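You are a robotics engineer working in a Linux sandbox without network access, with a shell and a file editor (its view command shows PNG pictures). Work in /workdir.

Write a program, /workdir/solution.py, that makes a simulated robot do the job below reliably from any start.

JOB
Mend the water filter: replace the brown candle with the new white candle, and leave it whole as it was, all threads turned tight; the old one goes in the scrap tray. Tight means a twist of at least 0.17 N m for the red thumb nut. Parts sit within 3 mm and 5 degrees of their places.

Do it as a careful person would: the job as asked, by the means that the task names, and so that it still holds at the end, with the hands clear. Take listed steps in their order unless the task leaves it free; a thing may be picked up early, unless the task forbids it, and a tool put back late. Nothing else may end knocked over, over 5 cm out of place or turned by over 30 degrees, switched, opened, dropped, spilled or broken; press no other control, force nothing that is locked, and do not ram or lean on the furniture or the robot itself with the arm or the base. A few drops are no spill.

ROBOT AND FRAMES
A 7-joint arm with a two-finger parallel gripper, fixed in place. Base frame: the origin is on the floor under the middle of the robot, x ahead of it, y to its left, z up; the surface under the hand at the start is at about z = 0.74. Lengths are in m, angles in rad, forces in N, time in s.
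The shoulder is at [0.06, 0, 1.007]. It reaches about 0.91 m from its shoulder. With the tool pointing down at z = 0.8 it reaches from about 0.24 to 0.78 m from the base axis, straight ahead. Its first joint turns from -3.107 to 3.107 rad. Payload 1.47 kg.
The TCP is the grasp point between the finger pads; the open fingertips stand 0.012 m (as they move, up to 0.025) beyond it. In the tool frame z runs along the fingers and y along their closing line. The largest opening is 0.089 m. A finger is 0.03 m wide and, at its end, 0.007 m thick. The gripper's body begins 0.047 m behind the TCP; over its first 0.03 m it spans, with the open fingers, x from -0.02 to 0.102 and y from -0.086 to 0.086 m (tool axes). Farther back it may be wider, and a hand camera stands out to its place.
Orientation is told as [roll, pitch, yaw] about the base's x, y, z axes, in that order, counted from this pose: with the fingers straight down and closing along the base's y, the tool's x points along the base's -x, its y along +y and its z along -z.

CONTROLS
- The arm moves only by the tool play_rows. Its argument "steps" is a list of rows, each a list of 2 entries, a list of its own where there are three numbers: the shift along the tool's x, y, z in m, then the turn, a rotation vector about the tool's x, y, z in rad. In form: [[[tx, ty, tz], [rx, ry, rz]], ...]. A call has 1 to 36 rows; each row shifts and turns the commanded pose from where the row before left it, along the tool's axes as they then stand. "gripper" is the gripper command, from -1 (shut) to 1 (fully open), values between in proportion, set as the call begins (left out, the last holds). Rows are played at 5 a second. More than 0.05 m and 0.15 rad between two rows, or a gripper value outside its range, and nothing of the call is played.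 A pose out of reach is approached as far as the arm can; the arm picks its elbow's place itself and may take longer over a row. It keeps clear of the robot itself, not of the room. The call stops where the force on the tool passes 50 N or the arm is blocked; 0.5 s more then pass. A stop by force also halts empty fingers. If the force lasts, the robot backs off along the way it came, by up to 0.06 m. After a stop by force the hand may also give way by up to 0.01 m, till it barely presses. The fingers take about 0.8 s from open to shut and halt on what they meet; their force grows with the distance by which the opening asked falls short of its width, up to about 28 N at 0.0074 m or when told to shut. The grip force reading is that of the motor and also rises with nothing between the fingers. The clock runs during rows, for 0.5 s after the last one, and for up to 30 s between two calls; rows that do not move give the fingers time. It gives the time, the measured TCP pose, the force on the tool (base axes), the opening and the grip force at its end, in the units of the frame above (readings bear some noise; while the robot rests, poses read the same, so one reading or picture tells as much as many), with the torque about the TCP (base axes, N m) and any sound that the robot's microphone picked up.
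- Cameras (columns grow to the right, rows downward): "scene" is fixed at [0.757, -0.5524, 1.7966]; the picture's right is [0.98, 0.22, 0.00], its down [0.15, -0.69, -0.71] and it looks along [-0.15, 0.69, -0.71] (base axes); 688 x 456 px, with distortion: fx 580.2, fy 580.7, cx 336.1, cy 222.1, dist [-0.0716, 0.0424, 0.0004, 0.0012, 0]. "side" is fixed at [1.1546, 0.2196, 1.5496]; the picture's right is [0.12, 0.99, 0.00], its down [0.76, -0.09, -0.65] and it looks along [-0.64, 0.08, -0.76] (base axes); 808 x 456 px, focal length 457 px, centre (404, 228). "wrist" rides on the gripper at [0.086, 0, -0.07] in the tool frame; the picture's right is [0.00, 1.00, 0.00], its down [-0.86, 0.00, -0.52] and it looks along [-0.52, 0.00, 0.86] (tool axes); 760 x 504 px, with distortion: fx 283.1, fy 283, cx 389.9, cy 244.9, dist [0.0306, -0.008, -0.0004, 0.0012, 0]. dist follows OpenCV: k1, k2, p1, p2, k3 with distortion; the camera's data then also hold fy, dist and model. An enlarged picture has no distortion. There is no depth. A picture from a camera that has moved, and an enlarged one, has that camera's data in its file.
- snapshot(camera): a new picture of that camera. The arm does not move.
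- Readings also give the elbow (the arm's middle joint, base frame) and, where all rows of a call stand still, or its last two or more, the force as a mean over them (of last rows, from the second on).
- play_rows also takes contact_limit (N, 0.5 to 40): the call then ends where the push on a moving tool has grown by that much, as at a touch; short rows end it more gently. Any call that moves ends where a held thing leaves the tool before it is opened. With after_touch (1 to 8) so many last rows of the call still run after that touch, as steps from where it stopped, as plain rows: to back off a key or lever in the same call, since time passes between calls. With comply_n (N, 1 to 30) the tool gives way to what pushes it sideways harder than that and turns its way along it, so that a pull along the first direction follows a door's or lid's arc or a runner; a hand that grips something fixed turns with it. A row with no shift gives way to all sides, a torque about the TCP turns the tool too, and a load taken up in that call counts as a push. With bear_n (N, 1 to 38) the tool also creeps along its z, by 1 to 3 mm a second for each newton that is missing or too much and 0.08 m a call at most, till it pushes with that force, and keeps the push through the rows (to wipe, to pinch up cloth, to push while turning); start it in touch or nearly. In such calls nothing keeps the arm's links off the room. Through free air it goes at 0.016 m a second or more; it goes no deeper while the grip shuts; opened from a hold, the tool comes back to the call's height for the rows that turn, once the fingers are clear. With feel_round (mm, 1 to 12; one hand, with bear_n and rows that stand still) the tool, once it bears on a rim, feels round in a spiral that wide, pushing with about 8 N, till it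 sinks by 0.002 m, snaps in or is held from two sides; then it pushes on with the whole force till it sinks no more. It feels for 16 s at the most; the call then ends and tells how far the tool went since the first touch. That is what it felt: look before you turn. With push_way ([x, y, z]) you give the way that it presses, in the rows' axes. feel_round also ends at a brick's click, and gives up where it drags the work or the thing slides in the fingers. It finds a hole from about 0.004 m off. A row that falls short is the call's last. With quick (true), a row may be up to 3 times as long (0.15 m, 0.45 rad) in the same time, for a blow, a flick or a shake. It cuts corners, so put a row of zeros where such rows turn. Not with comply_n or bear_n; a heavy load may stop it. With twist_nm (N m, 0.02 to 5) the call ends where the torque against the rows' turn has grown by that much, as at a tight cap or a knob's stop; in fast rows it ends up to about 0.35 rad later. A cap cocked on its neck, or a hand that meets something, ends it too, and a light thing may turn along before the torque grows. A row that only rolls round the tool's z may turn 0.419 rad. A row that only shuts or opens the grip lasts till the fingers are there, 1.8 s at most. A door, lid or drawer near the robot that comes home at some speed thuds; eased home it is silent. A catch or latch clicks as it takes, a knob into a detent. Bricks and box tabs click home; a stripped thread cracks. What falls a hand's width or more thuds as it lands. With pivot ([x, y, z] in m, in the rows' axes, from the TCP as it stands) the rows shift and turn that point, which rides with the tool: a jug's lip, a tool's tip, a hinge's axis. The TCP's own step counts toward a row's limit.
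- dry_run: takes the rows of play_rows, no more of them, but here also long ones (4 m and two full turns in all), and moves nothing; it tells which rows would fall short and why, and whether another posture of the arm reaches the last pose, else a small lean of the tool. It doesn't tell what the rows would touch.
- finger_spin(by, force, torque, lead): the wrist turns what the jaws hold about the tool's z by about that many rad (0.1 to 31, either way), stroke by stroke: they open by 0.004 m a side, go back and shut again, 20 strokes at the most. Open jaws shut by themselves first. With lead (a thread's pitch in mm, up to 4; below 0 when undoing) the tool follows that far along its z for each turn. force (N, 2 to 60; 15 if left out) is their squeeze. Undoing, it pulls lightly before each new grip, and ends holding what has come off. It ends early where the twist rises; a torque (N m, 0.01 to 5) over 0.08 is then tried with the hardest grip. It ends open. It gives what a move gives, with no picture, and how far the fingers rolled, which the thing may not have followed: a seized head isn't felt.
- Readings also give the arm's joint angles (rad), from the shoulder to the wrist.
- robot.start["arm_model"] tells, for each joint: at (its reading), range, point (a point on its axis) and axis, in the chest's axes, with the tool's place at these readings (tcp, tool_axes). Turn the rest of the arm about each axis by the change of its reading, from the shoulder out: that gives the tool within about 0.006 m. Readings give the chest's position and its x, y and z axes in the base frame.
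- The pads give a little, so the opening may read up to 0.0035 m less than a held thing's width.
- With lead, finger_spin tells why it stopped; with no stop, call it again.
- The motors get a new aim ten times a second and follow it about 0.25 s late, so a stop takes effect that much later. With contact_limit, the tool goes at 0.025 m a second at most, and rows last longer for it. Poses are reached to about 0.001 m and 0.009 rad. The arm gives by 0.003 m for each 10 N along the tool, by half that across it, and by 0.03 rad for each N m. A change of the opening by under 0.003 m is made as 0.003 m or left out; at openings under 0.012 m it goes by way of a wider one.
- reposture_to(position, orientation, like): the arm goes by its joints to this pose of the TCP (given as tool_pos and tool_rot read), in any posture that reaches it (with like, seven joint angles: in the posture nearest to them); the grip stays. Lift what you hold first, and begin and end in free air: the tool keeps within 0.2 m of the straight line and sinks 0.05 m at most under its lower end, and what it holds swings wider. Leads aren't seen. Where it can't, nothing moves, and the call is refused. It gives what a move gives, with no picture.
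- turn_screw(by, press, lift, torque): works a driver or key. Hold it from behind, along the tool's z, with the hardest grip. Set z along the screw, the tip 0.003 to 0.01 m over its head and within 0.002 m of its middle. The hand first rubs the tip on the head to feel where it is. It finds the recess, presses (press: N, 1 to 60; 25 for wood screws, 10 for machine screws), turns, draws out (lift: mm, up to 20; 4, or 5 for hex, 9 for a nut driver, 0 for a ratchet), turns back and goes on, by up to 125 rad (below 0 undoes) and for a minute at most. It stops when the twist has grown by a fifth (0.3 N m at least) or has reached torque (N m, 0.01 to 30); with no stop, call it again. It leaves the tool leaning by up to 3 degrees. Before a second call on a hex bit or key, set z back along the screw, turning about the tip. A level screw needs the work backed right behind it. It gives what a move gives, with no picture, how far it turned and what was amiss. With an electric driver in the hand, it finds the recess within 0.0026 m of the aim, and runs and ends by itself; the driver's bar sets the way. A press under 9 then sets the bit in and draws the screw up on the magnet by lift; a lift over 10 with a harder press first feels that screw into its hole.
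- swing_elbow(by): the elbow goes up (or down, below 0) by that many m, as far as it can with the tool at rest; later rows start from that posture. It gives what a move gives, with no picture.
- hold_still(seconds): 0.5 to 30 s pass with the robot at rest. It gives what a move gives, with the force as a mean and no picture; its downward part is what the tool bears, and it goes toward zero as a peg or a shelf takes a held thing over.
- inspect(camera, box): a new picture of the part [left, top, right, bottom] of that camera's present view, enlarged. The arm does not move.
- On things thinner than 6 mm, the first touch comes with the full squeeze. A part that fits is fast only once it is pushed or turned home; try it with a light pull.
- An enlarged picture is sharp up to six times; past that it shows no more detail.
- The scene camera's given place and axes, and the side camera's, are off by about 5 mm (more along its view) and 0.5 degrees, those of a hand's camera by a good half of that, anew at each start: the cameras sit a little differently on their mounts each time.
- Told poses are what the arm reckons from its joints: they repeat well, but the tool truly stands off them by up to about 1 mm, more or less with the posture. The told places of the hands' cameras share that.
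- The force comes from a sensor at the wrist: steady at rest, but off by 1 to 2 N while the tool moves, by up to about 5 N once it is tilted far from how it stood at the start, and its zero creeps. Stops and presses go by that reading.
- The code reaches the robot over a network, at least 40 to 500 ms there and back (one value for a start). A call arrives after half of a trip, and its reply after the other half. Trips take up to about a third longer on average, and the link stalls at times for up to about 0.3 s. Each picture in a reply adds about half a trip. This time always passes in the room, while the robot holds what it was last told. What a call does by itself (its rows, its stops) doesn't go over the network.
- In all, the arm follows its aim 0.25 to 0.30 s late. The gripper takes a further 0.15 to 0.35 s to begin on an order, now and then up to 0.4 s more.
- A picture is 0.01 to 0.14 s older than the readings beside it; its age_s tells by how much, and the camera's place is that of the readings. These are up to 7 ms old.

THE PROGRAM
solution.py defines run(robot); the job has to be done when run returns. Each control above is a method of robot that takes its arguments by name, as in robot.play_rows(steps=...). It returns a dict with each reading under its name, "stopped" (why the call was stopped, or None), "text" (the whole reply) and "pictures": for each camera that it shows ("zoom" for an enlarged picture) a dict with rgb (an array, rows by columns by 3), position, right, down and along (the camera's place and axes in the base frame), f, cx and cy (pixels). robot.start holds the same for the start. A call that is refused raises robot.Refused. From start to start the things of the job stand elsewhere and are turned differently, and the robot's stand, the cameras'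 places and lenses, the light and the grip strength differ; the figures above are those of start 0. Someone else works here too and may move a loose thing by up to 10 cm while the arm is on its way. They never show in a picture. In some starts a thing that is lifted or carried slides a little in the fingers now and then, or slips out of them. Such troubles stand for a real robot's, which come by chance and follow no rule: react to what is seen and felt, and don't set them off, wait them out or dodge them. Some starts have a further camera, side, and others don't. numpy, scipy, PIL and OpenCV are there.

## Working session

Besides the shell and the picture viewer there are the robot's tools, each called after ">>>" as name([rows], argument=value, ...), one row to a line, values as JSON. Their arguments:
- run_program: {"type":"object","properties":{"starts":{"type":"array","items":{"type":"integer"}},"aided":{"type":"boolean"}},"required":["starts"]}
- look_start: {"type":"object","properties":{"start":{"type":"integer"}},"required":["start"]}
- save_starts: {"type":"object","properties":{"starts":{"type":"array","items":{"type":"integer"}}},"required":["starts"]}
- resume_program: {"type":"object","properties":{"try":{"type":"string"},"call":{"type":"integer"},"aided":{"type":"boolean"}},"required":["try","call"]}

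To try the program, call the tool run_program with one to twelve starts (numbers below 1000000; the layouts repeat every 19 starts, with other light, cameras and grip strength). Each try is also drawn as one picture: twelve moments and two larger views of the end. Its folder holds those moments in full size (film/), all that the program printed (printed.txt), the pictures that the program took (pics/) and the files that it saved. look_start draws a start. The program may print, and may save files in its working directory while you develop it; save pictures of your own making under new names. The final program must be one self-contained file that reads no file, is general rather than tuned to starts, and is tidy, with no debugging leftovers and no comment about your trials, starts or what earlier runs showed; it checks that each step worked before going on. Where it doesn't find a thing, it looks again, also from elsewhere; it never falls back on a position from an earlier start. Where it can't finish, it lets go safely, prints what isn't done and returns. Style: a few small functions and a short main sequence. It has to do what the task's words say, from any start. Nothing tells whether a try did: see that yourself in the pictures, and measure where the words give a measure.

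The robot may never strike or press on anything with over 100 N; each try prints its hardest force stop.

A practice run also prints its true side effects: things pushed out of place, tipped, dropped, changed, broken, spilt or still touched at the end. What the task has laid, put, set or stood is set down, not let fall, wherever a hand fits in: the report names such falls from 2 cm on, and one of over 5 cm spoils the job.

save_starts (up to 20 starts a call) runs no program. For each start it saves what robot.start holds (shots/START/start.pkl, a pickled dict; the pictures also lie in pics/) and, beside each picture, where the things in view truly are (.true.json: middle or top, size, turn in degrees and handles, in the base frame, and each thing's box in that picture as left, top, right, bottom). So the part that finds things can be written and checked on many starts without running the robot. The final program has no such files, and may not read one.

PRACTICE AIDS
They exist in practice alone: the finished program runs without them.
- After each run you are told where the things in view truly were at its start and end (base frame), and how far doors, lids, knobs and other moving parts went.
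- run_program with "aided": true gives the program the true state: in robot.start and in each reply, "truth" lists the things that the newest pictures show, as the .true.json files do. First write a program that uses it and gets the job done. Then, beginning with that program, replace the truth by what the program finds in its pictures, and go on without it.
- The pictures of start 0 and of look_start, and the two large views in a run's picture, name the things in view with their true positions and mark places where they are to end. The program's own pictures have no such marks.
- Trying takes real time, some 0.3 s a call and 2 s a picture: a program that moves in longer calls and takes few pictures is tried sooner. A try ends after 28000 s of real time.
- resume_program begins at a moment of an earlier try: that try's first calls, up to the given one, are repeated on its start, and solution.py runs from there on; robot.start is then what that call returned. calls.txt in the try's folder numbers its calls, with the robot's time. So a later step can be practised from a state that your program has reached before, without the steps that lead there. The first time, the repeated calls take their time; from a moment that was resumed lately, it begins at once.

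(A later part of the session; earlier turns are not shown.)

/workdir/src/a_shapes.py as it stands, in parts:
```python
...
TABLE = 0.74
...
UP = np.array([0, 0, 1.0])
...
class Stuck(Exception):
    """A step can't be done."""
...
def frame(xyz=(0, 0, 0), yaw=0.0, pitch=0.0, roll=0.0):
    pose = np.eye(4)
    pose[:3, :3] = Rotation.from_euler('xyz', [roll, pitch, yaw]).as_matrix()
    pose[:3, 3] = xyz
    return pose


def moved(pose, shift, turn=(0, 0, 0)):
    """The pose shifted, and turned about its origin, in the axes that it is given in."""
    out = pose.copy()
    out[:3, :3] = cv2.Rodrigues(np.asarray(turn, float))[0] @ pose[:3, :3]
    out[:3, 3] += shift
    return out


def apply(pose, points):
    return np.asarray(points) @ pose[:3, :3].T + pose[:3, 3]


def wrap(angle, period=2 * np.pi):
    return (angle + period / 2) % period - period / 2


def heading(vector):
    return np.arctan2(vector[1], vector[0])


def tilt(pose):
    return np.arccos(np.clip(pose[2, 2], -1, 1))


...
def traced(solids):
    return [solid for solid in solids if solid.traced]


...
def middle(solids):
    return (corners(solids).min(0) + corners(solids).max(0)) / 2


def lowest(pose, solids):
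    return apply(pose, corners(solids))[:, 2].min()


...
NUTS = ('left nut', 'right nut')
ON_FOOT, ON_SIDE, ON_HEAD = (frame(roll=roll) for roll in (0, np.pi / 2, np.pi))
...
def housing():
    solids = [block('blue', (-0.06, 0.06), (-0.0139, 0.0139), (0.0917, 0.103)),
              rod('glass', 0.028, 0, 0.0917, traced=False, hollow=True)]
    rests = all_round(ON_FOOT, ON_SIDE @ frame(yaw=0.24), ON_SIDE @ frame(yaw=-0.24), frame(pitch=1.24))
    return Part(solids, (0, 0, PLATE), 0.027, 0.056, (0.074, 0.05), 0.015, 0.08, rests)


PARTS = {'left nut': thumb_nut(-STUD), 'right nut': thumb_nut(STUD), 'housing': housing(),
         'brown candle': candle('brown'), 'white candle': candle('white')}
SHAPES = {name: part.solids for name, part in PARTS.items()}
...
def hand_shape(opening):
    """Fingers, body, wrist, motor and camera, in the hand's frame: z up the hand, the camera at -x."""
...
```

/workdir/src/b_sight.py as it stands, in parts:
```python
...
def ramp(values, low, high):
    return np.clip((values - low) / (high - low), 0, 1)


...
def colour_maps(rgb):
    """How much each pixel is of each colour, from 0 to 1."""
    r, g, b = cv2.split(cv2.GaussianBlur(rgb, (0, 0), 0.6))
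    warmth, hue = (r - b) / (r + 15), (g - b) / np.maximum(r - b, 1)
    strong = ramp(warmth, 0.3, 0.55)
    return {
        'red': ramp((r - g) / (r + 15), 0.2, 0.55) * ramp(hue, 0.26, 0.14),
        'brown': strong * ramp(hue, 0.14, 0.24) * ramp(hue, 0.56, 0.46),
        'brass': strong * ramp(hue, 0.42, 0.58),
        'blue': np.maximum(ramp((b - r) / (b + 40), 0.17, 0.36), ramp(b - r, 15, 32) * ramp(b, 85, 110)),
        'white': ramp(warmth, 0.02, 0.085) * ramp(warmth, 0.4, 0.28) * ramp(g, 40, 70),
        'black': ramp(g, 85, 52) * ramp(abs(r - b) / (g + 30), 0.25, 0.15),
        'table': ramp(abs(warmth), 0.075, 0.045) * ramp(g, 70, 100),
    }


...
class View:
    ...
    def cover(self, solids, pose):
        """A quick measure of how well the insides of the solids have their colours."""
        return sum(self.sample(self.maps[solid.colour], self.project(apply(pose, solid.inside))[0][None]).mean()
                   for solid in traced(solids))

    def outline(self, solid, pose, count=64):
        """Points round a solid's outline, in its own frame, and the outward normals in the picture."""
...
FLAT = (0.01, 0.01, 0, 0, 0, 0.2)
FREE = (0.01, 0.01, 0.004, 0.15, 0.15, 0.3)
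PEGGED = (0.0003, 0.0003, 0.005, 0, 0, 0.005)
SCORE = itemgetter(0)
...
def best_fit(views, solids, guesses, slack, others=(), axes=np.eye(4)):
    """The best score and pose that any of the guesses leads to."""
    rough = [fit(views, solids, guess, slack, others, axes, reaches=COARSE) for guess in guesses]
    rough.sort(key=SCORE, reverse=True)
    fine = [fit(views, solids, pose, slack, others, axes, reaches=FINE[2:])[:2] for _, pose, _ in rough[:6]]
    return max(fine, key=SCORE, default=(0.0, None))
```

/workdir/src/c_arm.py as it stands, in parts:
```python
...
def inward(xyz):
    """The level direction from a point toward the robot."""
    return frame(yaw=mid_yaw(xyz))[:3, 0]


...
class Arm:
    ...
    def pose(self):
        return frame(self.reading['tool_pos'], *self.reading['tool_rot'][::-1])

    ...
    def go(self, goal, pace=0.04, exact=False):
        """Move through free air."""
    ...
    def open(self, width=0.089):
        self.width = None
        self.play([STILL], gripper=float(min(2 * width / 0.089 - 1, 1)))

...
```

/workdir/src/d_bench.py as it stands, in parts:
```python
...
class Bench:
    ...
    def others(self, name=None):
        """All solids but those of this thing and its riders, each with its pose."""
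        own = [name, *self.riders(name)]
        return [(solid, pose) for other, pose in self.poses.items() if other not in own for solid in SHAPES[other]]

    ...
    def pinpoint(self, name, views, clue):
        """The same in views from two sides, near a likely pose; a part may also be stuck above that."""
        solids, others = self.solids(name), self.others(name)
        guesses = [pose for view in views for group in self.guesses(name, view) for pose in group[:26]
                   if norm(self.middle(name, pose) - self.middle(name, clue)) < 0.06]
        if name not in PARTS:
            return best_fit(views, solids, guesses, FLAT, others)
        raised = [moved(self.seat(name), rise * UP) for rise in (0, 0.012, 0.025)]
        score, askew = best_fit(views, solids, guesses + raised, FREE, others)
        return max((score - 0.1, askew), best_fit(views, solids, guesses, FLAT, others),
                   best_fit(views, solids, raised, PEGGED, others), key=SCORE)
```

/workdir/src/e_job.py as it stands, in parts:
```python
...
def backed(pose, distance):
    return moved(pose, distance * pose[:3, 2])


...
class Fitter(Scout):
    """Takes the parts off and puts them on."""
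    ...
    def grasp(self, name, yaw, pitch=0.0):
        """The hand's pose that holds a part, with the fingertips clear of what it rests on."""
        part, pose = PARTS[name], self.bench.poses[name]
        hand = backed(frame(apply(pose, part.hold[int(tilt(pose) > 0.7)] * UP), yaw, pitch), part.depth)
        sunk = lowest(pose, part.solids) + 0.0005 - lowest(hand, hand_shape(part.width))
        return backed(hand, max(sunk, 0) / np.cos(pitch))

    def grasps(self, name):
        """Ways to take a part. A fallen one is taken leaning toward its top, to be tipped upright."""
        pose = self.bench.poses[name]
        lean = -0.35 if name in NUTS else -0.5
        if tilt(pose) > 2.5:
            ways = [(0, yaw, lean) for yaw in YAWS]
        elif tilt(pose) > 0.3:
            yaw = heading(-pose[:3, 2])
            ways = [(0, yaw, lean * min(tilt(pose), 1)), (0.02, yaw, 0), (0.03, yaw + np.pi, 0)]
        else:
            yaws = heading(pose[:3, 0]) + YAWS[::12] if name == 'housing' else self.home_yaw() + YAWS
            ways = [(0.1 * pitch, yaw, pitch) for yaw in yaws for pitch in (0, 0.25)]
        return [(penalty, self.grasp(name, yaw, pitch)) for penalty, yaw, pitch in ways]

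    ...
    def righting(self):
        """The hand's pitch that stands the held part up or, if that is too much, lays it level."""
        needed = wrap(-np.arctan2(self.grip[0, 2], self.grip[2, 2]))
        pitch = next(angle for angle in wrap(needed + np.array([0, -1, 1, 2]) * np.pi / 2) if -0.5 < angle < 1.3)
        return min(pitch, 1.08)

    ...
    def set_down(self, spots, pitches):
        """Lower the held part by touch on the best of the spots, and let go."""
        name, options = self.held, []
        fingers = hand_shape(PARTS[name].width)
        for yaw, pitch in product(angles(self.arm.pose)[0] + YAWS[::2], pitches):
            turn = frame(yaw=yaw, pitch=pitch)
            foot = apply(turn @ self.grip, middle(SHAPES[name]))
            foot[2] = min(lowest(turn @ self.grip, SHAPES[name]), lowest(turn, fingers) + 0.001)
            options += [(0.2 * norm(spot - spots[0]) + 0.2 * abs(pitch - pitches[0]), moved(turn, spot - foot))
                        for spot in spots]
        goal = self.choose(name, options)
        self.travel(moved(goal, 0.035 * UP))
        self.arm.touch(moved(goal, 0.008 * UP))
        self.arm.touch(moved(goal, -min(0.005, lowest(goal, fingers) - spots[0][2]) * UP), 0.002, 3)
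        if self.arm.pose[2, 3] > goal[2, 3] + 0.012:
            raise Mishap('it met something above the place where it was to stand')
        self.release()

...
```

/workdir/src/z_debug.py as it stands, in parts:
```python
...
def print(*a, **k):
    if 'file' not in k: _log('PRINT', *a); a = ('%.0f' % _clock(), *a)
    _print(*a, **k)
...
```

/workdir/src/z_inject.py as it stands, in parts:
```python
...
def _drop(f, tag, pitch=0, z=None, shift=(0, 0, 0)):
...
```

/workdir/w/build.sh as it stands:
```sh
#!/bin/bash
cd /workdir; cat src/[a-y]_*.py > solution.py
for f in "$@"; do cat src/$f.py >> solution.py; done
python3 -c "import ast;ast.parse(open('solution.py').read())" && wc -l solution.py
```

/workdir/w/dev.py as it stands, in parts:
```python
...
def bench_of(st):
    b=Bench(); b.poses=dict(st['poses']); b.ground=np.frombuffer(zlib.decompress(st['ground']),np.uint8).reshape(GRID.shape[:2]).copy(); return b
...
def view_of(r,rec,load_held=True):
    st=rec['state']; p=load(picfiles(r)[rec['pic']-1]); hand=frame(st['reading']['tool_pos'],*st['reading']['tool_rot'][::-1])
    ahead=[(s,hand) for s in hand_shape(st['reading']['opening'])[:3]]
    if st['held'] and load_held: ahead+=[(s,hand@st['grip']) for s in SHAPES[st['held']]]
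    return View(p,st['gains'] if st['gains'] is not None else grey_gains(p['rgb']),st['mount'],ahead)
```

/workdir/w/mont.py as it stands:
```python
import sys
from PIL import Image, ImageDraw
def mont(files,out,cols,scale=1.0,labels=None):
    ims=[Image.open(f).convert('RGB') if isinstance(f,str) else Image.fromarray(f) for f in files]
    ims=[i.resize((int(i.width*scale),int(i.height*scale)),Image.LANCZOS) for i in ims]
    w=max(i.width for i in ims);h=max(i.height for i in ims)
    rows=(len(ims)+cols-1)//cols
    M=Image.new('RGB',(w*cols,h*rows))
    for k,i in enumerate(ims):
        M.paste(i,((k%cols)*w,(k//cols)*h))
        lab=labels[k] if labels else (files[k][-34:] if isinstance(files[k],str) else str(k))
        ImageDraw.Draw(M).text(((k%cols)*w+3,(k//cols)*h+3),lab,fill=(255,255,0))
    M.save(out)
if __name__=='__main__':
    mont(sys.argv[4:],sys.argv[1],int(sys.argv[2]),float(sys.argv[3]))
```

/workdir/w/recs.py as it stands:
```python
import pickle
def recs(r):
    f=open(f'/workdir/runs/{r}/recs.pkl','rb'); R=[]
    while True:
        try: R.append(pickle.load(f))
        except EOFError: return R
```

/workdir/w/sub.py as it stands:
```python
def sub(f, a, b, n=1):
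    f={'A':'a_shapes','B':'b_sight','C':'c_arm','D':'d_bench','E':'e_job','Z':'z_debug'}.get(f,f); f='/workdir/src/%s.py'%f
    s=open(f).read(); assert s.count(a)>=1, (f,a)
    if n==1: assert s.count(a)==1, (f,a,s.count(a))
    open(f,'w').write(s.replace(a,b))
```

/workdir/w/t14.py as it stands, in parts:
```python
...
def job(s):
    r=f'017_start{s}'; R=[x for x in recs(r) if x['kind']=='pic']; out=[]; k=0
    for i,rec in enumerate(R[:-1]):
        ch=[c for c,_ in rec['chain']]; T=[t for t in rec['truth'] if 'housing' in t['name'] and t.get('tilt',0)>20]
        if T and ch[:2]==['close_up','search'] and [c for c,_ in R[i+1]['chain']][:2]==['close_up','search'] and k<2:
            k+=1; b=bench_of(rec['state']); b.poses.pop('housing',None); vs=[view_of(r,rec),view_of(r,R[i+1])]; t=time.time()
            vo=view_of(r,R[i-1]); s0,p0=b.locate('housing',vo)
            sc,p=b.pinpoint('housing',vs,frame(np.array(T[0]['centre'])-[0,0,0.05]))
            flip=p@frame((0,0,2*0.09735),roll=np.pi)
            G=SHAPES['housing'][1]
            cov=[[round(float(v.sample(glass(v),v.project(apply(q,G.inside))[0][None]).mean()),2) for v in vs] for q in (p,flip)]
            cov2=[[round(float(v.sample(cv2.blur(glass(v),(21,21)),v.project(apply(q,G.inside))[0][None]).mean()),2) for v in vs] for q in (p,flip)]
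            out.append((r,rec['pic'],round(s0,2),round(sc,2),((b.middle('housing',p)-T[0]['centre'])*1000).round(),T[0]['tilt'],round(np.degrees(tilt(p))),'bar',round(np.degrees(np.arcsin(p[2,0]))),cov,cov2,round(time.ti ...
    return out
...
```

```bash
cd /workdir && python3 - <<'EOF'
exec(open('/workdir/w/sub.py').read())
sub('A',"ON_SIDE @ frame(yaw=0.24), ON_SIDE @ frame(yaw=-0.24)","ON_SIDE @ frame(yaw=0.14), ON_SIDE @ frame(yaw=-0.14)")
sub('B',"FREE = (","RESTING = (0.01, 0.01, 0.002, 0, 0, 0.2)\nFREE = (")
sub('D',"max((score - 0.1, askew), best_fit(views, solids, guesses, FLAT, others),","max((score - 0.06, askew), best_fit(views, solids, guesses, RESTING, others),")
sub('B',"""    strong = ramp(warmth, 0.3, 0.55)
    return {""","""    strong, grey = ramp(warmth, 0.3, 0.55), ramp(abs(warmth), 0.075, 0.045) * ramp(g, 70, 100)
    streaks = np.hypot(*np.gradient(np.log(cv2.GaussianBlur(g, (0, 0), 1.4) + 10)))
    return {""")
sub('B',"""        'table': ramp(abs(warmth), 0.075, 0.045) * ramp(g, 70, 100),
""","""        'glass': cv2.blur(grey * ramp(streaks, 0.004, 0.012), (9, 9)),
        'table': grey,
""")
sub('B',"""                   for solid in traced(solids))

    def outline""","""                   for solid in solids if solid.traced or solid.colour == 'glass')

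    def outline""")
sub('B',"""    return max(fine, key=SCORE, default=(0.0, None))""","""    return max(fine, key=lambda found: found[0] + 0.2 * sum(view.cover(solids, found[1]) for view in views),
               default=(0.0, None))""")
s=open('w/t14.py').read()
s=s.replace("sc,p=b.pinpoint('housing',vs,frame(np.array(T[0]['centre'])-[0,0,0.05]))","sc,p=b.pinpoint('housing',vs,p0); e0=((b.middle('housing',p0)-T[0]['centre'])*1000).round()")
s=s.replace("round(s0,2),","round(s0,2),e0,").replace(",cov,cov2,",",").replace("k<2","k<3")
open('w/t14.py','w').write(s)
EOF
export OMP_NUM_THREADS=1 OPENBLAS_NUM_THREADS=1; python3 w/t14.py; python3 w/t13.py | grep "pin\|grip"
```

```text
grip 0       n 20 score min 0.79 med 0.90  err mean [ 1.2 -0.1 -0.7] max [2.6 0.9 1.3] tilt -1.0 1.0 [('start5', 77, np.float64(0.79)), ('start5', 71, np.float64(0.8))]
grip 180     n  1 score min 0.67 med 0.67  err mean [ 0.8 -0.5 -5.9] max [0.8 0.5 5.9] tilt -27.0 -27.0 [('start5', 29, np.float64(0.67))]
grip 90      n  5 score min 0.70 med 0.76  err mean [ 0.8 -0.3 -3.3] max [3.7 2.9 8.3] tilt -20.0 14.0 [('start2', 31, np.float64(0.7)), ('start2', 24, np.float64(0.75))]
pin 0        n  6 score min 0.78 med 0.80  err mean [ 0.1  0.1 -1.4] max [1.8 0.9 1.6] tilt 0.0 0.0 [('start1', 17, np.float64(0.78)), ('start3', 17, np.float64(0.78))]
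pin 180      n  2 score min 0.63 med 0.68  err mean [-0.   0.2  0.5] max [0.4 0.8 0.9] tilt 171.0 180.0 [('start5', 23, np.float64(0.63)), ('start8', 82, np.float64(0.73))]
pin 90       n  5 score min 0.75 med 0.83  err mean [ 0.2 -0.4 -1.7] max [0.4 1.4 2.3] tilt 82.0 90.0 [('start2', 27, np.float64(0.75)), ('start2', 20, np.float64(0.81))]multiprocessing.pool.RemoteTraceback: 
"""
Traceback (most recent call last):
  File "/workdir/w/t14.py", line 14, in job
    flip=p@frame((0,0,2*0.09735),roll=np.pi)
         ~^~~~~~~~~~~~~~~~~~~~~~~~~~~~~~~~~~
ValueError: matmul: Input operand 0 does not have enough dimensions (has 0, gufunc core with signature (n?,k),(k,m?)->(n?,m?) requires 1)
"""

The above exception was the direct cause of the following exception:

Traceback (most recent call last):
  File "/workdir/w/t14.py", line 22, in <module>
    for o in sum(P.map(job,(0,1,2,3,4,8,9)),[]): print(*o)
                 ~~~~~^^^^^^^^^^^^^^^^^^^^^
ValueError: matmul: Input operand 0 does not have enough dimensions (has 0, gufunc core with signature (n?,k),(k,m?)->(n?,m?) requires 1)
```

```bash
cd /workdir && python3 - <<'EOF'
s=open('w/t14.py').read()
a=s.index("            flip="); b=s.index("            out.append")
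s=s[:a]+"            if p is None: p=np.eye(4)\n"+s[b:]
open('w/t14.py','w').write(s)
EOF
export OMP_NUM_THREADS=1 OPENBLAS_NUM_THREADS=1; python3 w/t14.py
```

```text
017_start0 32 0.82 [-1. -1. -0.] 0.59 [ 0. -1.  3.] 90 96 bar 8 1
017_start0 37 0.81 [ 3.  2. -0.] 0.62 [ 1. -2. -3.] 90 90 bar 8 1
017_start0 42 0.8 [ 3.  2. -0.] 0.61 [ 0. -1.  2.] 90 96 bar 7 1
017_start1 32 0.78 [-2.  1. -0.] 0.91 [-1.  0. -2.] 90 90 bar -8 1
017_start2 94 0.68 [-3.  2.  1.] 0.68 [ 1. -1. -0.] 71 71 bar -71 2
017_start3 34 0.68 [ 7. 10. -0.] 0.77 [-1. -1. -1.] 70 71 bar -67 2
017_start3 44 0.36 [68. -6. 15.] 0.66 [-0.  0. -0.] 71 71 bar -71 1
017_start3 48 0.82 [ 1. -1.  1.] 0.0 [-434. -248. -732.] 71 0 bar 0 0
017_start4 32 0.86 [ 86. -25.  -0.] 0.76 [ 88. -26.  -2.] 90 90 bar 8 1
017_start8 33 0.76 [-0.  1. -0.] 0.68 [ 1. -0. -3.] 90 90 bar -8 2
017_start9 34 0.81 [ 1. -1.  1.] 0.0 [-351. -455. -732.] 71 0 bar 0 0
017_start9 40 0.85 [ 4. -4.  1.] 0.77 [-0. -0. -0.] 71 71 bar -71 2
```

```bash
cd /workdir && cat > w/t15.py <<'EOF'
exec(open('/workdir/w/dev.py').read())
from multiprocessing import Pool
import os
def job(r):
    out=[]
    for rec in recs(r):
        if rec['kind']!='pic' or rec['chain'][0][0]!='check_grip': continue
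        st=rec['state']; name=st['held']
        hand=frame(st['reading']['tool_pos'],*st['reading']['tool_rot'][::-1]); b=bench_of(st); v=view_of(r,rec,False); g=st['grip']
        G=[hand@frame(-d*UP,pitch=s)@g for d in (0,0.012,0.028) for s in (0,-0.25,0.25)]
        sl=(0.002,0.001,0.005,0.005,0.1,0.03)
        A=best_fit([v],SHAPES[name],G[:1],sl,b.others(),hand); B=best_fit([v],SHAPES[name],G[1:],sl,b.others(),hand)
        key={'left nut':'red thumb nut','right nut':'red thumb nut','housing':'filter housing'}.get(name,name)
        def d(p):
            c=b.middle(name,p); T=min((t for t in rec['truth'] if t['name']==key),key=lambda t:norm(c-t['centre']),default=None)
            return (apply(inv(hand),c)*1000).round().astype(int).tolist(),round(np.degrees(tilt(p))), None if T is None else ((apply(inv(hand),T['centre'])*1000).round().astype(int).tolist(),T['tilt'])
        if norm(b.middle(name,A[1])-b.middle(name,B[1]))>0.003 and B[0]>A[0]-0.03 or A[0]<0.6 or norm(b.middle(name,A[1])-b.middle(name,hand@g))>0.004:
            out.append((r[:3],r[9:],rec['pic'],name,'prior',d(hand@g)[:2],'A %.2f'%A[0],d(A[1])[:2],'B %.2f'%B[0],d(B[1])))
        else: out.append(None)
    return out
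if __name__=='__main__':
    rs=[f.split('/')[-2] for f in sorted(glob.glob('/workdir/runs/01[257]*/recs.pkl'))]
    with Pool(2) as P: O=sum(P.map(job,rs),[])
    print(len(O))
    for o in O:
        if o: print(*o)
EOF
export OMP_NUM_THREADS=1 OPENBLAS_NUM_THREADS=1; python3 w/t15.py 2>&1 | cut -c1-200 | tail -40
```

```text
187
012 9 49 left nut prior ([0, 0, -20], 0) A 0.62 ([-7, 0, -14], 69) B 0.90 ([-1, 0, -19], 1, ([-1, 0, -18], 0))
012 9 55 right nut prior ([0, 0, -20], 0) A 0.57 ([-2, 0, -18], 73) B 0.88 ([0, 0, -19], 1, ([0, 0, -19], 1))
015 101 40 white candle prior ([0, 0, -35], 0) A 0.72 ([0, 1, -40], 0) B 0.72 ([0, 1, -40], 0, None)
017 5 29 right nut prior ([-1, 0, -24], 154) A 0.64 ([4, 0, -30], 165) B 0.67 ([-2, -1, -27], 133, ([-2, 0, -21], 160))
017 5 33 right nut prior ([3, 0, -18], 90) A 0.83 ([1, 0, -13], 91) B 0.84 ([1, 0, -13], 90, ([0, 0, -13], 90))
017 5 37 right nut prior ([2, 0, -19], 70) A 0.77 ([6, 1, -26], 49) B 0.79 ([7, 1, -27], 50, ([2, 1, -19], 70))
017 8 37 housing prior ([-2, 0, -14], 60) A 0.65 ([-2, 0, -10], 62) B 0.66 ([-2, 1, -10], 61, ([-3, 0, -9], 61))
017 8 72 left nut prior ([0, 0, -20], 0) A 0.34 ([13, 0, -36], 33) B 0.87 ([1, 0, -18], 1, ([0, 0, -17], 0))
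017 8 78 right nut prior ([1, 0, -20], 0) A 0.39 ([8, 0, -32], 27) B 0.85 ([2, 0, -20], 0, ([0, -1, -18], 1))
```

```bash
cd /workdir && sed -i 's/A=best_fit(\[v\],SHAPES\[name\],G\[:1\],sl,b.others(),hand); B=best_fit(\[v\],SHAPES\[name\],G\[1:\]/A=fit([v],SHAPES[name],G[0],sl,b.others(),hand,reaches=FINE[3:]); B=best_fit([v],SHAPES[name],G/; s/>0.003 and B\[0\]>A\[0\]-0.03/>0.002/' w/t15.py && export OMP_NUM_THREADS=1 OPENBLAS_NUM_THREADS=1; python3 w/t15.py 2>&1 | cut -c1-200 | tail -40
```

```text
187
017 5 29 right nut prior ([-1, 0, -24], 154) A 0.73 ([-1, 0, -24], 153) B 0.67 ([-2, -1, -27], 133, ([-2, 0, -21], 160))
017 5 33 right nut prior ([3, 0, -18], 90) A 0.83 ([1, 0, -14], 90) B 0.84 ([1, 0, -13], 90, ([0, 0, -13], 90))
017 5 37 right nut prior ([2, 0, -19], 70) A 0.72 ([5, 1, -25], 52) B 0.79 ([7, 1, -27], 50, ([2, 1, -19], 70))
017 8 37 housing prior ([-2, 0, -14], 60) A 0.66 ([-2, 0, -10], 61) B 0.66 ([-2, 1, -10], 61, ([-3, 0, -9], 61))
```

```bash
cd /workdir && python3 - <<'EOF'
exec(open('/workdir/w/sub.py').read())
sub('E',"""        part, pose = PARTS[name], self.bench.poses[name]
        hand = backed(frame(apply(pose, part.hold[int(tilt(pose) > 0.7)] * UP), yaw, pitch), part.depth)
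        sunk = lowest(pose, part.solids) + 0.0005 - lowest(hand, hand_shape(part.width))
""","""        part, pose = PARTS[name], self.bench.poses[name]
        across = frame(yaw=yaw, pitch=pitch)[:3, 2] @ pose[:3, 2] < 0.75
        hand = backed(frame(apply(pose, part.hold[int(across)] * UP), yaw, pitch), part.depth)
        sunk = max(lowest(pose, part.solids), TABLE) + 0.001 - lowest(hand, hand_shape(part.width))
""")
sub('E',"""            yaw = heading(-pose[:3, 2])
            ways = [(0, yaw, lean * min(tilt(pose), 1)), (0.02, yaw, 0), (0.03, yaw + np.pi, 0)]
""","""            yaw, slant = heading(-pose[:3, 2]), min(tilt(pose), 1)
            propped = name == 'housing' and abs(pose[2, 0]) > 0.5 * slant
            ways = [(0, yaw + np.pi, slant)] if propped else [(0, yaw, lean * slant), (0.015, yaw, 0)]
            ways += [(0.04, yaw + np.pi, min(tilt(pose) - np.pi / 2, 0))]
""")
sub('E',"""        pitch = next(angle for angle in wrap(needed + np.array([0, -1, 1, 2]) * np.pi / 2) if -0.5 < angle < 1.3)
""","""        most = 1.7 if self.held in NUTS else 1.3
        pitch = next(angle for angle in wrap(needed + np.array([0, -1, 1, 2]) * np.pi / 2) if -0.5 < angle < most)
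""")
sub('E',"""            options += [(0.2 * norm(spot - spots[0]) + 0.2 * abs(pitch - pitches[0]), moved(turn, spot - foot))
                        for spot in spots]
""","""            awkward = 0.05 * abs((turn @ self.grip)[:3, 2] @ inward(spots[0]) - 0.7) + 0.2 * abs(pitch - pitches[0])
            options += [(awkward + 0.2 * norm(spot - spots[0]), moved(turn, spot - foot)) for spot in spots]
""")
sub('E','"""Lower the held part by touch on the best of the spots, and let go."""','"""Lower the held part by touch on the best of the spots, a lying one with its top in easy reach."""')
s=open('src/z_inject.py').read()
a=s.index('_cg2 = ')
s=s[:a]+'''_rng = np.random.default_rng()
_cg2 = Fitter.check_grip
def _c2(self):
    _cg2(self); who = _sys._getframe(1).f_code.co_name
    if self.held == 'left nut' and who == 'park': _drop(self, 'nut side', _rng.uniform(0.95, 1.08), _rng.uniform(0.775, 0.8))
    if self.held == 'right nut' and who == 'park': _drop(self, 'nut flip', _rng.uniform(0.9, 1.08), _rng.uniform(0.79, 0.82))
    if self.held == 'housing' and who == 'park': _drop(self, 'housing topple', 0.7, 0.85)
Fitter.check_grip = _c2
_pk2 = Fitter.pick
def _p2(self, name):
    _pk2(self, name)
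    if name == 'white candle': _drop(self, 'white topple', 0.6, 0.83)
Fitter.pick = _p2
_po = Fitter.put_on
def _sc(self, name):
    if name in NUTS: raise Stuck('test ends')
    _po(self, name)
Fitter.put_on = _sc
'''
open('src/z_inject.py','w').write(s)
EOF
w/build.sh z_debug z_inject
```

```text
1303 solution.py
```

>>> run_program(starts=[0,2,3,5,8,9], aided=true)

```text
start 0: the program ran to its end; ended at 634 s after 364 calls; force stops 0; side effects: none; picture: runs/018_start0/film.png
truly, at the start (base frame, m): filter base middle [0.61, 0.288, 0.814], turned -49.0 degrees; white candle middle [0.502, 0.402, 0.78], turned -48.0 degrees; filter housing middle [0.616, 0.293, 0.821], turned -49.0 degrees; red thumb nut middle [0.586, 0.328, 0.88], turned -49.0 degrees; red thumb nut middle [0.646, 0.258, 0.88], turned -49.0 degrees; brown candle middle [0.616, 0.293, 0.81], turned -49.0 degrees; scrap tray top [0.789, 0.212, 0.744], turned -29.0 degrees; milk powder sachet middle [0.536, 0.212, 0.748], turned -50.0 degrees
truly, at the end (base frame, m): filter base middle [0.61, 0.288, 0.814], turned -49.0 degrees; white candle middle [0.616, 0.293, 0.81], turned -45.0 degrees; filter housing middle [0.616, 0.293, 0.821], turned 130.0 degrees; red thumb nut middle [0.416, 0.302, 0.747], turned 98.0 degrees; red thumb nut middle [0.544, 0.348, 0.752], turned -168.0 degrees; brown candle middle [0.783, 0.213, 0.784], turned -140.0 degrees; scrap tray top [0.789, 0.212, 0.744], turned -29.0 degrees; milk powder sachet middle [0.536, 0.212, 0.748], turned -50.0 degrees; scrap tray middle [0.789, 0.212, 0.751], turned -29.0 degrees; can of kidney beans middle [0.867, 0.459, 0.908], turned 65.0 degrees; water filter leaflet middle [0.569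, 0.584, 0.883], turned -44.0 degrees; trail meal pouch middle [0.916, 0.492, 0.838], turned -45.0 degrees; locking tab middle [0.87, 0.567, 1.001], turned to -0.0 degrees (shut 0.0, open 90.0); locking tongue middle [0.861, 0.575, 1.017], turned to -6.0 degrees (shut 0.0, open 60.0); tall cardboard box middle [0.929, 0.505, 0.885], turned -45.0 degrees; peanut bag middle [0.946, 0.523, 0.902], turned -45.0 degrees
truly, parts that move: locking tongue turns from 0 (shut) to 60 (open) degrees: -6 at the start, -6 to -6 on the way, -6 at the end; locking tab turns from 0 (shut) to 90 (open) degrees: -0 at the start, -0 to -0 on the way, -0 at the end; cardboard box lid turns from 0 (shut) to 180 (open) degrees: 179.5 at the start, 179.5 to 179.5 on the way, 179.5 at the end; tuck flap turns from 0 (shut) to 90 (open) degrees: 3 at the start, 3 to 3 on the way, 3 at the end; lamp shade turns from -50 (shut) to 40 (open) degrees: 0 at the start, 0 to 0 on the way, 0 at the end
174 The left nut: injected drop nut side. Trying again.
323 The right nut: injected drop nut flip. Trying again.
384 The housing: injected drop housing topple. Trying again.
532 The white candle: injected drop white topple. Trying again.
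632 Stopped: test ends. Not done: put on the left nut, put on the right nut, run down the left nut, run down the right nut, tighten the left nut, tighten the right nut, tighten the left nut, tighten the right nut, check the filter.

start 2: the program ran to its end; ended at 845 s after 427 calls; force stops 0; side effects: wf nut1 on the floor; picture: runs/018_start2/film.png
truly, at the start (base frame, m): filter base middle [0.615, 0.326, 0.814], turned -45.0 degrees; white candle middle [0.477, 0.384, 0.78], turned -47.0 degrees; filter housing middle [0.621, 0.331, 0.821], turned -45.0 degrees; red thumb nut middle [0.588, 0.364, 0.88], turned -45.0 degrees; red thumb nut middle [0.653, 0.299, 0.88], turned -45.0 degrees; brown candle middle [0.621, 0.331, 0.81], turned -45.0 degrees; scrap tray top [0.727, 0.224, 0.744], turned -44.0 degrees; milk powder sachet middle [0.513, 0.244, 0.748], turned -57.0 degrees
truly, at the end (base frame, m): filter base middle [0.615, 0.326, 0.814], turned -45.0 degrees; white candle middle [0.477, 0.384, 0.78], turned -47.0 degrees; filter housing middle [0.435, 0.48, 0.768], turned -6.0 degrees; red thumb nut middle [0.52, 0.327, 0.747], turned 109.0 degrees; red thumb nut middle [0.137, 0.334, 0.012], turned -51.0 degrees; brown candle middle [0.621, 0.331, 0.81], turned -45.0 degrees; scrap tray top [0.727, 0.224, 0.744], turned -44.0 degrees; water filter leaflet middle [0.55, 0.624, 0.883], turned -45.0 degrees; milk powder sachet middle [0.513, 0.244, 0.748], turned -57.0 degrees; can of kidney beans middle [0.831, 0.494, 0.908], turned 65.0 degrees; lamp shade middle [0.327, 0.842, 0.979], turned to 0.0 degrees (shut -50.0, open 40.0); scrap tray middle [0.727, 0.224, 0.751], turned -44.0 degrees; locking tongue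 middle [0.826, 0.611, 1.017], turned to -6.0 degrees (shut 0.0, open 60.0); locking tab middle [0.834, 0.602, 1.001], turned to -0.0 degrees (shut 0.0, open 90.0); lunch box lid middle [0.628, 0.831, 0.802], turned -54.0 degrees
truly, parts that move: locking tongue turns from 0 (shut) to 60 (open) degrees: -6 at the start, -6 to -6 on the way, -6 at the end; locking tab turns from 0 (shut) to 90 (open) degrees: -0 at the start, -0 to -0 on the way, -0 at the end; cardboard box lid turns from 0 (shut) to 180 (open) degrees: 179.5 at the start, 179.5 to 179.5 on the way, 179.5 at the end; tuck flap turns from 0 (shut) to 90 (open) degrees: 3 at the start, 3 to 3 on the way, 3 at the end; lamp shade turns from -50 (shut) to 40 (open) degrees: 0 at the start, 0 to 0 on the way, 0 at the end; lamp gooseneck turns from -70 (shut) to 70 (open) degrees: -0 at the start, -0 to -0 on the way, -0 at the end; lamp button slides from 0 (shut) to 3 (open) mm: -0 at the start, -0 to -0 on the way, -0 at the end
185 The left nut: injected drop nut side. Trying again.
328 The right nut: injected drop nut flip. Trying again.
390 The housing: injected drop housing topple. Trying again.
814 The housing: it is no longer where it was. Trying again.
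838 The housing: it is no longer where it was. Trying again.
842 Stopped: the housing would not go to its place. Not done: take off the housing, put the brown candle in the tray, put on the white candle, put on the housing, put on the left nut, put on the right nut, run down the left nut, run down the right nut, tighten the left nut, tighten the right nut, tighten the left nut, tighten the right nut, check the filter.

start 3: the program ran to its end; ended at 611 s after 287 calls; force stops 0; side effects: none; picture: runs/018_start3/film.png
truly, at the start (base frame, m): filter base middle [0.575, 0.161, 0.814], turned -45.0 degrees; white candle middle [0.469, 0.345, 0.78], turned -18.0 degrees; filter housing middle [0.581, 0.167, 0.821], turned -45.0 degrees; red thumb nut middle [0.549, 0.199, 0.88], turned -45.0 degrees; red thumb nut middle [0.613, 0.134, 0.88], turned -45.0 degrees; brown candle middle [0.581, 0.167, 0.81], turned -45.0 degrees; scrap tray top [0.742, 0.034, 0.744], turned -44.0 degrees; milk powder sachet middle [0.507, 0.08, 0.748], turned -46.0 degrees
truly, at the end (base frame, m): filter base middle [0.578, 0.17, 0.814], turned -52.0 degrees; white candle middle [0.469, 0.345, 0.78], turned -18.0 degrees; filter housing middle [0.584, 0.178, 0.844], turned -55.0 degrees; red thumb nut middle [0.587, 0.04, 0.747], turned 176.0 degrees; red thumb nut middle [0.517, 0.141, 0.747], turned -174.0 degrees; brown candle middle [0.584, 0.175, 0.81], turned -56.0 degrees; scrap tray top [0.742, 0.034, 0.744], turned -44.0 degrees; milk powder sachet middle [0.507, 0.08, 0.748], turned -46.0 degrees; scrap tray middle [0.742, 0.034, 0.751], turned -44.0 degrees; water filter leaflet middle [0.517, 0.479, 0.883], turned -47.0 degrees
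truly, parts that move: locking tongue turns from 0 (shut) to 60 (open) degrees: -6 at the start, -6 to -6 on the way, -6 at the end; locking tab turns from 0 (shut) to 90 (open) degrees: -0 at the start, -0 to -0 on the way, -0 at the end; cardboard box lid turns from 0 (shut) to 180 (open) degrees: 179.5 at the start, 179.5 to 179.5 on the way, 179.5 at the end; tuck flap turns from 0 (shut) to 90 (open) degrees: 3 at the start, 3 to 3 on the way, 3 at the end; lamp shade turns from -50 (shut) to 40 (open) degrees: 0 at the start, 0 to 0 on the way, 0 at the end
168 The left nut: injected drop nut side. Trying again.
311 The right nut: injected drop nut flip. Trying again.
354 The right nut: the fingers met something on their way. Trying again.
386 The right nut: the fingers met something on their way. Trying again.
417 The right nut: the fingers met something on their way. Trying again.
448 The right nut: the fingers met something on their way. Trying again.
479 The right nut: the fingers met something on their way. Trying again.
511 The right nut: the fingers met something on their way. Trying again.
542 The right nut: the fingers met something on their way. Trying again.
573 The right nut: the fingers met something on their way. Trying again.
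604 The right nut: the fingers met something on their way. Trying again.
608 Stopped: the right nut would not go to its place. Not done: take off the right nut, take off the housing, put the brown candle in the tray, put on the white candle, put on the housing, put on the left nut, put on the right nut, run down the left nut, run down the right nut, tighten the left nut, tighten the right nut, tighten the left nut, tighten the right nut, check the filter.

start 5: the program ran to its end; ended at 1023 s after 471 calls; force stops 0; side effects: none; picture: runs/018_start5/film.png
truly, at the start (base frame, m): filter base middle [0.529, 0.314, 0.814], turned -37.0 degrees; white candle middle [0.382, 0.466, 0.78], turned -55.0 degrees; filter housing middle [0.534, 0.32, 0.821], turned -37.0 degrees; red thumb nut middle [0.497, 0.347, 0.88], turned -37.0 degrees; red thumb nut middle [0.571, 0.292, 0.88], turned -37.0 degrees; brown candle middle [0.534, 0.32, 0.81], turned -37.0 degrees; scrap tray top [0.657, 0.215, 0.744], turned -45.0 degrees; milk powder sachet middle [0.474, 0.223, 0.748], turned -37.0 degrees; water filter leaflet middle [0.455, 0.659, 0.883], turned -44.0 degrees
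truly, at the end (base frame, m): filter base middle [0.529, 0.314, 0.814], turned -37.0 degrees; white candle middle [0.534, 0.32, 0.81], turned -55.0 degrees; filter housing middle [0.534, 0.32, 0.821], turned -37.0 degrees; red thumb nut middle [0.446, 0.43, 0.747], turned 101.0 degrees; red thumb nut middle [0.276, 0.484, 0.747], turned 10.0 degrees; brown candle middle [0.656, 0.215, 0.784], turned -7.0 degrees; scrap tray top [0.657, 0.215, 0.744], turned -45.0 degrees; milk powder sachet middle [0.474, 0.223, 0.748], turned -37.0 degrees; scrap tray middle [0.657, 0.215, 0.751], turned -45.0 degrees; can of kidney beans middle [0.796, 0.529, 0.908], turned 65.0 degrees; water filter leaflet middle [0.455, 0.659, 0.883], turned -44.0 degrees; locking tab middle [0.799, 0.637, 1.001], turned to -0.0 degrees (shut 0.0, open 90.0); tall cardboard box middle [0.858, 0.575, 0.885], turned -45.0 degrees; locking tongue middle [0.79, 0.646, 1.017], turned to -6.0 degrees (shut 0.0, open 60.0); crank cap middle [0.916, 0.35, 0.747], turned 38.0 degrees; peanut bag middle [0.876, 0.594, 0.902], turned -45.0 degrees
truly, parts that move: locking tongue turns from 0 (shut) to 60 (open) degrees: -6 at the start, -6 to -6 on the way, -6 at the end; locking tab turns from 0 (shut) to 90 (open) degrees: -0 at the start, -0 to -0 on the way, -0 at the end; cardboard box lid turns from 0 (shut) to 180 (open) degrees: 179.5 at the start, 179.5 to 179.5 on the way, 179.5 at the end; tuck flap turns from 0 (shut) to 90 (open) degrees: 3 at the start, 3 to 3 on the way, 3 at the end; lamp shade turns from -50 (shut) to 40 (open) degrees: 0 at the start, 0 to 0 on the way, 0 at the end; lamp gooseneck turns from -70 (shut) to 70 (open) degrees: -0 at the start, -0 to -0 on the way, -0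 at the end; lamp neck turns from -35 (shut) to 30 (open) degrees: 0.2 at the start, 0.2 to 0.2 on the way, 0.2 at the end
218 The left nut: injected drop nut side. Trying again.
362 The left nut: the hand met something on its way down. Trying again.
385 The left nut: the hand met something on its way down. Trying again.
567 The right nut: injected drop nut flip. Trying again.
640 The housing: injected drop housing topple. Trying again.
891 The white candle: injected drop white topple. Trying again.
1018 Stopped: test ends. Not done: put on the left nut, put on the right nut, run down the left nut, run down the right nut, tighten the left nut, tighten the right nut, tighten the left nut, tighten the right nut, check the filter.

start 8: the program ran to its end; ended at 824 s after 412 calls; force stops 0; side effects: none; picture: runs/018_start8/film.png
truly, at the start (base frame, m): filter base middle [0.562, 0.274, 0.814], turned -39.0 degrees; white candle middle [0.464, 0.39, 0.78], turned -21.0 degrees; filter housing middle [0.567, 0.28, 0.821], turned -39.0 degrees; red thumb nut middle [0.531, 0.309, 0.88], turned -39.0 degrees; red thumb nut middle [0.602, 0.251, 0.88], turned -39.0 degrees; brown candle middle [0.567, 0.28, 0.81], turned -39.0 degrees; scrap tray top [0.692, 0.13, 0.744], turned -42.0 degrees; lamp shade middle [0.362, 0.807, 0.979], turned to 0.0 degrees (shut -50.0, open 40.0); lamp gooseneck middle [0.3, 0.841, 0.967], turned to -0.0 degrees (shut -70.0, open 70.0); lamp neck middle [0.252, 0.871, 0.913], turned to 0.2 degrees (shut -35.0, open 30.0)
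truly, at the end (base frame, m): filter base middle [0.563, 0.281, 0.814], turned -44.0 degrees; white candle middle [0.464, 0.39, 0.78], turned -21.0 degrees; filter housing middle [0.411, 0.488, 0.768], turned -124.0 degrees; red thumb nut middle [0.428, 0.309, 0.747], turned -70.0 degrees; red thumb nut middle [0.416, 0.251, 0.747], turned -180.0 degrees; brown candle middle [0.568, 0.287, 0.81], turned -43.0 degrees; scrap tray top [0.692, 0.13, 0.744], turned -42.0 degrees; water filter leaflet middle [0.55, 0.566, 0.883], turned -45.0 degrees; lamp shade middle [0.362, 0.807, 0.979], turned to 0.0 degrees (shut -50.0, open 40.0); milk powder sachet middle [0.503, 0.186, 0.748], turned -39.0 degrees; milk powder sachet middle [0.642, 0.763, 0.769], turned -54.0 degrees; milk powder sachet middle [0.641, 0.764, 0.752], turned -55.0 degrees; lamp button middle [0.225, 0.824, 0.766], slid to -0.0 (shut 0.0, open 0.003); lunch box lid middle [0.663, 0.796, 0.802], turned -54.0 degrees; desk lamp middle [0.275, 0.845, 0.808], turned -45.0 degrees; lunch box middle [0.664, 0.796, 0.771], turned -54.0 degrees
truly, parts that move: lamp shade turns from -50 (shut) to 40 (open) degrees: 0 at the start, 0 to 0 on the way, 0 at the end; lamp gooseneck turns from -70 (shut) to 70 (open) degrees: -0 at the start, -0 to -0 on the way, -0 at the end; lamp neck turns from -35 (shut) to 30 (open) degrees: 0.2 at the start, 0.2 to 0.2 on the way, 0.2 at the end; locking tongue turns from 0 (shut) to 60 (open) degrees: -6 at the start, -6 to -6 on the way, -6 at the end; locking tab turns from 0 (shut) to 90 (open) degrees: -0 at the start, -0 to -0 on the way, -0 at the end; cardboard box lid turns from 0 (shut) to 180 (open) degrees: 179.5 at the start, 179.5 to 179.5 on the way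, 179.5 at the end; lamp button slides from 0 (shut) to 3 (open) mm: -0 at the start, -0 to -0 on the way, -0 at the end
189 The left nut: injected drop nut side. Trying again.
222 The left nut: it is no longer where it was. Trying again.
277 The left nut: it is no longer where it was. Trying again.
540 The right nut: injected drop nut flip. Trying again.
602 The housing: injected drop housing topple. Trying again.
635 The housing: it is no longer where it was. Trying again.
657 The housing: it is no longer where it was. Trying again.
681 The housing: it is no longer where it was. Trying again.
704 The housing: it is no longer where it was. Trying again.
727 The housing: it is no longer where it was. Trying again.
749 The housing: it is no longer where it was. Trying again.
772 The housing: it is no longer where it was. Trying again.
796 The housing: it is no longer where it was. Trying again.
818 The housing: it is no longer where it was. Trying again.
823 Stopped: the housing would not go to its place. Not done: take off the housing, put the brown candle in the tray, put on the white candle, put on the housing, put on the left nut, put on the right nut, run down the left nut, run down the right nut, tighten the left nut, tighten the right nut, tighten the left nut, tighten the right nut, check the filter.

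start 9: the program ran to its end; ended at 429 s after 203 calls; force stops 0; side effects: none; picture: runs/018_start9/film.png
truly, at the start (base frame, m): filter base middle [0.538, 0.328, 0.814], turned -43.0 degrees; white candle middle [0.436, 0.442, 0.78], turned -49.0 degrees; filter housing middle [0.543, 0.333, 0.821], turned -43.0 degrees; red thumb nut middle [0.509, 0.365, 0.88], turned -43.0 degrees; red thumb nut middle [0.577, 0.302, 0.88], turned -43.0 degrees; brown candle middle [0.543, 0.333, 0.81], turned -43.0 degrees; scrap tray top [0.625, 0.178, 0.744], turned -56.0 degrees; milk powder sachet middle [0.473, 0.243, 0.748], turned -43.0 degrees; scrap tray middle [0.625, 0.178, 0.751], turned -56.0 degrees
truly, at the end (base frame, m): filter base middle [0.538, 0.328, 0.814], turned -43.0 degrees; white candle middle [0.436, 0.442, 0.78], turned -49.0 degrees; filter housing middle [0.543, 0.333, 0.822], turned -42.0 degrees; red thumb nut middle [0.488, 0.43, 0.747], turned 141.0 degrees; red thumb nut middle [0.577, 0.302, 0.88], turned -43.0 degrees; brown candle middle [0.543, 0.333, 0.81], turned -43.0 degrees; scrap tray top [0.625, 0.178, 0.744], turned -56.0 degrees; water filter leaflet middle [0.49, 0.641, 0.883], turned -39.0 degrees; milk powder sachet middle [0.473, 0.243, 0.748], turned -43.0 degrees; scrap tray middle [0.625, 0.178, 0.751], turned -56.0 degrees; can of kidney beans middle [0.831, 0.494, 0.908], turned 65.0 degrees; locking tongue middle [0.826, 0.611, 1.017], turned to -6.0 degrees (shut 0.0, open 60.0); locking tab middle [0.834, 0.602, 1.001], turned to -0.0 degrees (shut 0.0, open 90.0); milk powder sachet middle [0.606, 0.798, 0.769], turned -54.0 degrees; lamp shade middle [0.327, 0.842,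 0.979], turned to 0.0 degrees (shut -50.0, open 40.0); milk powder sachet middle [0.606, 0.799, 0.752], turned -55.0 degrees
truly, parts that move: locking tongue turns from 0 (shut) to 60 (open) degrees: -6 at the start, -6 to -6 on the way, -6 at the end; locking tab turns from 0 (shut) to 90 (open) degrees: -0 at the start, -0 to -0 on the way, -0 at the end; lamp shade turns from -50 (shut) to 40 (open) degrees: 0 at the start, 0 to 0 on the way, 0 at the end; lamp gooseneck turns from -70 (shut) to 70 (open) degrees: -0 at the start, -0 to -0 on the way, -0 at the end
192 The left nut: injected drop nut side. Trying again.
253 The left nut: it is no longer where it was. Trying again.
297 The left nut: it is no longer where it was. Trying again.
315 The left nut: it is no longer where it was. Trying again.
331 The left nut: it is no longer where it was. Trying again.
348 The left nut: it is no longer where it was. Trying again.
365 The left nut: it is no longer where it was. Trying again.
383 The left nut: it is no longer where it was. Trying again.
402 The left nut: it is no longer where it was. Trying again.
421 The left nut: it is no longer where it was. Trying again.
426 Stopped: the left nut would not go to its place. Not done: take off the left nut, take off the right nut, take off the housing, put the brown candle in the tray, put on the white candle, put on the housing, put on the left nut, put on the right nut, run down the left nut, run down the right nut, tighten the left nut, tighten the right nut, tighten the left nut, tighten the right nut, check the filter.
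```

```bash
cd /workdir && awk '$1>190 && $1<320' runs/018_start9/log.txt | cut -c1-190 | head -70
```

```text
 191.9    INJECT nut side [0.417 0.376 0.935] [('red thumb nut', [0.488, 0.43, 0.747], 180), ('red thumb nut', [0.577, 0.302, 0.88], 0)]
 191.9   PRINT The left nut: injected drop nut side. Trying again.
 191.9   back_off 
 196.3   search left nut 
 200.4    best red+brass 4 0.2s 0.89 (0.4756 0.4282 0.7517 y1.90 t1.57) d014
 213.6    best red+brass 55 2.2s 0.59 (0.4943 0.4246 0.7503 y-2.29 t1.64) d015
 213.6    best red+brass 52 2.0s 0.56 (0.4957 0.4269 0.7498 y-1.99 t1.57) d016
 213.6    best red+brass 3 0.2s 0.00 (0.5088 0.3646 0.8729 y-0.75 t0.00) d017
 225.1    best red+brass 4 0.2s 0.79 (0.4858 0.4363 0.7517 y0.36 t1.57) d018
 235.5    best red+brass 55 2.2s 0.57 (0.4957 0.4268 0.7491 y-2.00 t1.56) d019
 235.5    best red+brass 52 2.0s 0.57 (0.4958 0.4268 0.7495 y-1.99 t1.57) d020
 235.5    best red+brass 3 0.2s 0.00 (0.5088 0.3646 0.8729 y-0.75 t0.00) d021
 235.5       true left nut [ 0.8 -0.1  2.5] tilt 180 90
 235.5   pick left nut 
 253.1    fit red+brass 0.33 (0.4934 0.4248 0.7495 y-2.30 t1.57) d [-2.3 -2.   0. ] d022
 253.1   PRINT The left nut: it is no longer where it was. Trying again.
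 253.1   back_off 
 264.5   fit red+brass 0.37 (0.4954 0.4275 0.7495 y-1.94 t1.57) d [-0.3  0.7  0. ] d023
 264.5   search left nut 
 268.1    best red+brass 4 0.2s 0.80 (0.4927 0.4264 0.7517 y-2.15 t1.57) d024
 280.1    best red+brass 55 2.4s 0.75 (0.4881 0.4300 0.7546 y-0.21 t2.95) d025
 280.1    best red+brass 52 2.3s 0.57 (0.4958 0.4269 0.7495 y-1.98 t1.57) d026
 280.1    best red+brass 3 0.3s 0.00 (0.5088 0.3646 0.8729 y-0.75 t0.00) d027
 280.1       true left nut [-1.1  0.7  0.2] tilt 180 169
 280.1   pick left nut 
 296.8    fit red+brass 0.00 (0.4881 0.4300 0.7546 y-0.21 t2.95) d [0. 0. 0.] d028
 296.8   PRINT The left nut: it is no longer where it was. Trying again.
 296.8   back_off 
 303.8   fit red+brass 0.62 (0.4883 0.4298 0.7546 y-0.14 t2.95) d [ 0.2 -0.2  0. ] d029
 303.8      true left nut [-1.   0.5  0.2] tilt 180 169
 303.8   pick left nut 
 314.7    fit red+brass 0.00 (0.4883 0.4298 0.7546 y-0.14 t2.95) d [0. 0. 0.] d030
 314.7   PRINT The left nut: it is no longer where it was. Trying again.
 314.7   back_off 
```

```bash
cd /workdir && awk '$1>309 && $1<390' runs/018_start3/log.txt | cut -c1-200 | head -40; echo; awk '$1>600 && $1<660' runs/018_start8/log.txt | cut -c1-200 | head -30
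```

```text
 310.6    INJECT nut flip [0.456 0.148 0.935] [('red thumb nut', [0.587, 0.04, 0.747], 0), ('red thumb nut', [0.517, 0.141, 0.747], 0)]
 310.6   PRINT The right nut: injected drop nut flip. Trying again.
 310.6   back_off 
 313.8   search right nut 
 319.1    best red+brass 4 0.2s 0.80 (0.5082 0.1475 0.7517 y0.98 t1.57) d021
 330.4    best red+brass 81 3.0s 0.83 (0.5177 0.1409 0.7377 y0.05 t0.03) d022
 330.4    best red+brass 78 2.8s 0.83 (0.5178 0.1413 0.7377 y-0.06 t0.00) d023
 330.4    best red+brass 3 0.1s 0.00 (0.6134 0.1344 0.8731 y-0.79 t0.00) d024
 330.4       true right nut [ 0.8  0.3 -1.7] tilt 0 0
 330.4   pick right nut 
 349.3    fit red+brass 0.86 (0.5187 0.1423 0.7377 y-0.05 t0.00) d [0.9 0.9 0. ] d025
 349.3       true right nut [ 1.7  1.3 -1.7] tilt 0 0
 354.0    . 10 4 [0.5183, 0.1433, 0.8045] j7 2.93 F [0.2, -0.5, 1.3] T 0.01 o 0.044 0.0 stopped in row 4: the force on the tool changed by
 354.0   PRINT The right nut: the fingers met something on their way. Trying again.
 354.0   back_off 
 365.9   fit red+brass 0.79 (0.5178 0.1411 0.7377 y0.01 t0.00) d [-0.9 -1.2  0. ] d026
 365.9      true right nut [ 0.8  0.1 -1.7] tilt 0 0
 365.9   pick right nut 
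 381.3    fit red+brass 0.85 (0.5189 0.1425 0.7377 y0.08 t0.00) d [1.  1.4 0. ] d027
 381.3       true right nut [ 1.9  1.5 -1.7] tilt 0 0
 386.1    . 11 4 [0.5193, 0.1423, 0.804] j7 2.92 F [0.2, -0.6, 1.4] T 0.01 o 0.044 0.1 stopped in row 5: the force on the tool changed by
 386.1   PRINT The right nut: the fingers met something on their way. Trying again.
 386.1   back_off 

 602.4    INJECT housing topple [0.379 0.443 0.999] [('filter housing', [0.411, 0.488, 0.768], 90)]
 602.4   PRINT The housing: injected drop housing topple. Trying again.
 602.4   back_off 
 605.6   search housing 
 610.0    best blue+glass 16 0.2s 0.86 (0.3673 0.5175 0.7677 y0.98 t1.57) d052
 621.5    best blue+glass 31 0.5s 0.72 (0.3691 0.5166 0.7661 y0.98 t1.57) d053
 621.5    best blue+glass 28 0.5s 0.74 (0.3691 0.5164 0.7658 y0.98 t1.57) d054
 621.5    best blue+glass 3 0.0s 0.00 (0.5687 0.2868 0.7699 y-0.77 t0.00) d055
 621.5       true housing [ 0.9 -0.1 -2.2] tilt 90 90
 621.5   pick housing 
 634.8    fit blue+glass 0.42 (0.3685 0.5171 0.7658 y0.98 t1.57) d [-0.6  0.7  0. ] d056
 634.8   PRINT The housing: it is no longer where it was. Trying again.
 634.8   back_off 
 645.0   fit blue+glass 0.84 (0.3687 0.5160 0.7658 y0.99 t1.57) d [-0.4 -0.5  0. ] d057
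 645.0      true housing [ 0.6 -0.4 -2.2] tilt 90 90
 645.0   pick housing 
 657.4    fit blue+glass 0.45 (0.3677 0.5159 0.7658 y0.98 t1.57) d [-1.  -0.1  0. ] d058
 657.4   PRINT The housing: it is no longer where it was. Trying again.
 657.4   back_off 
```

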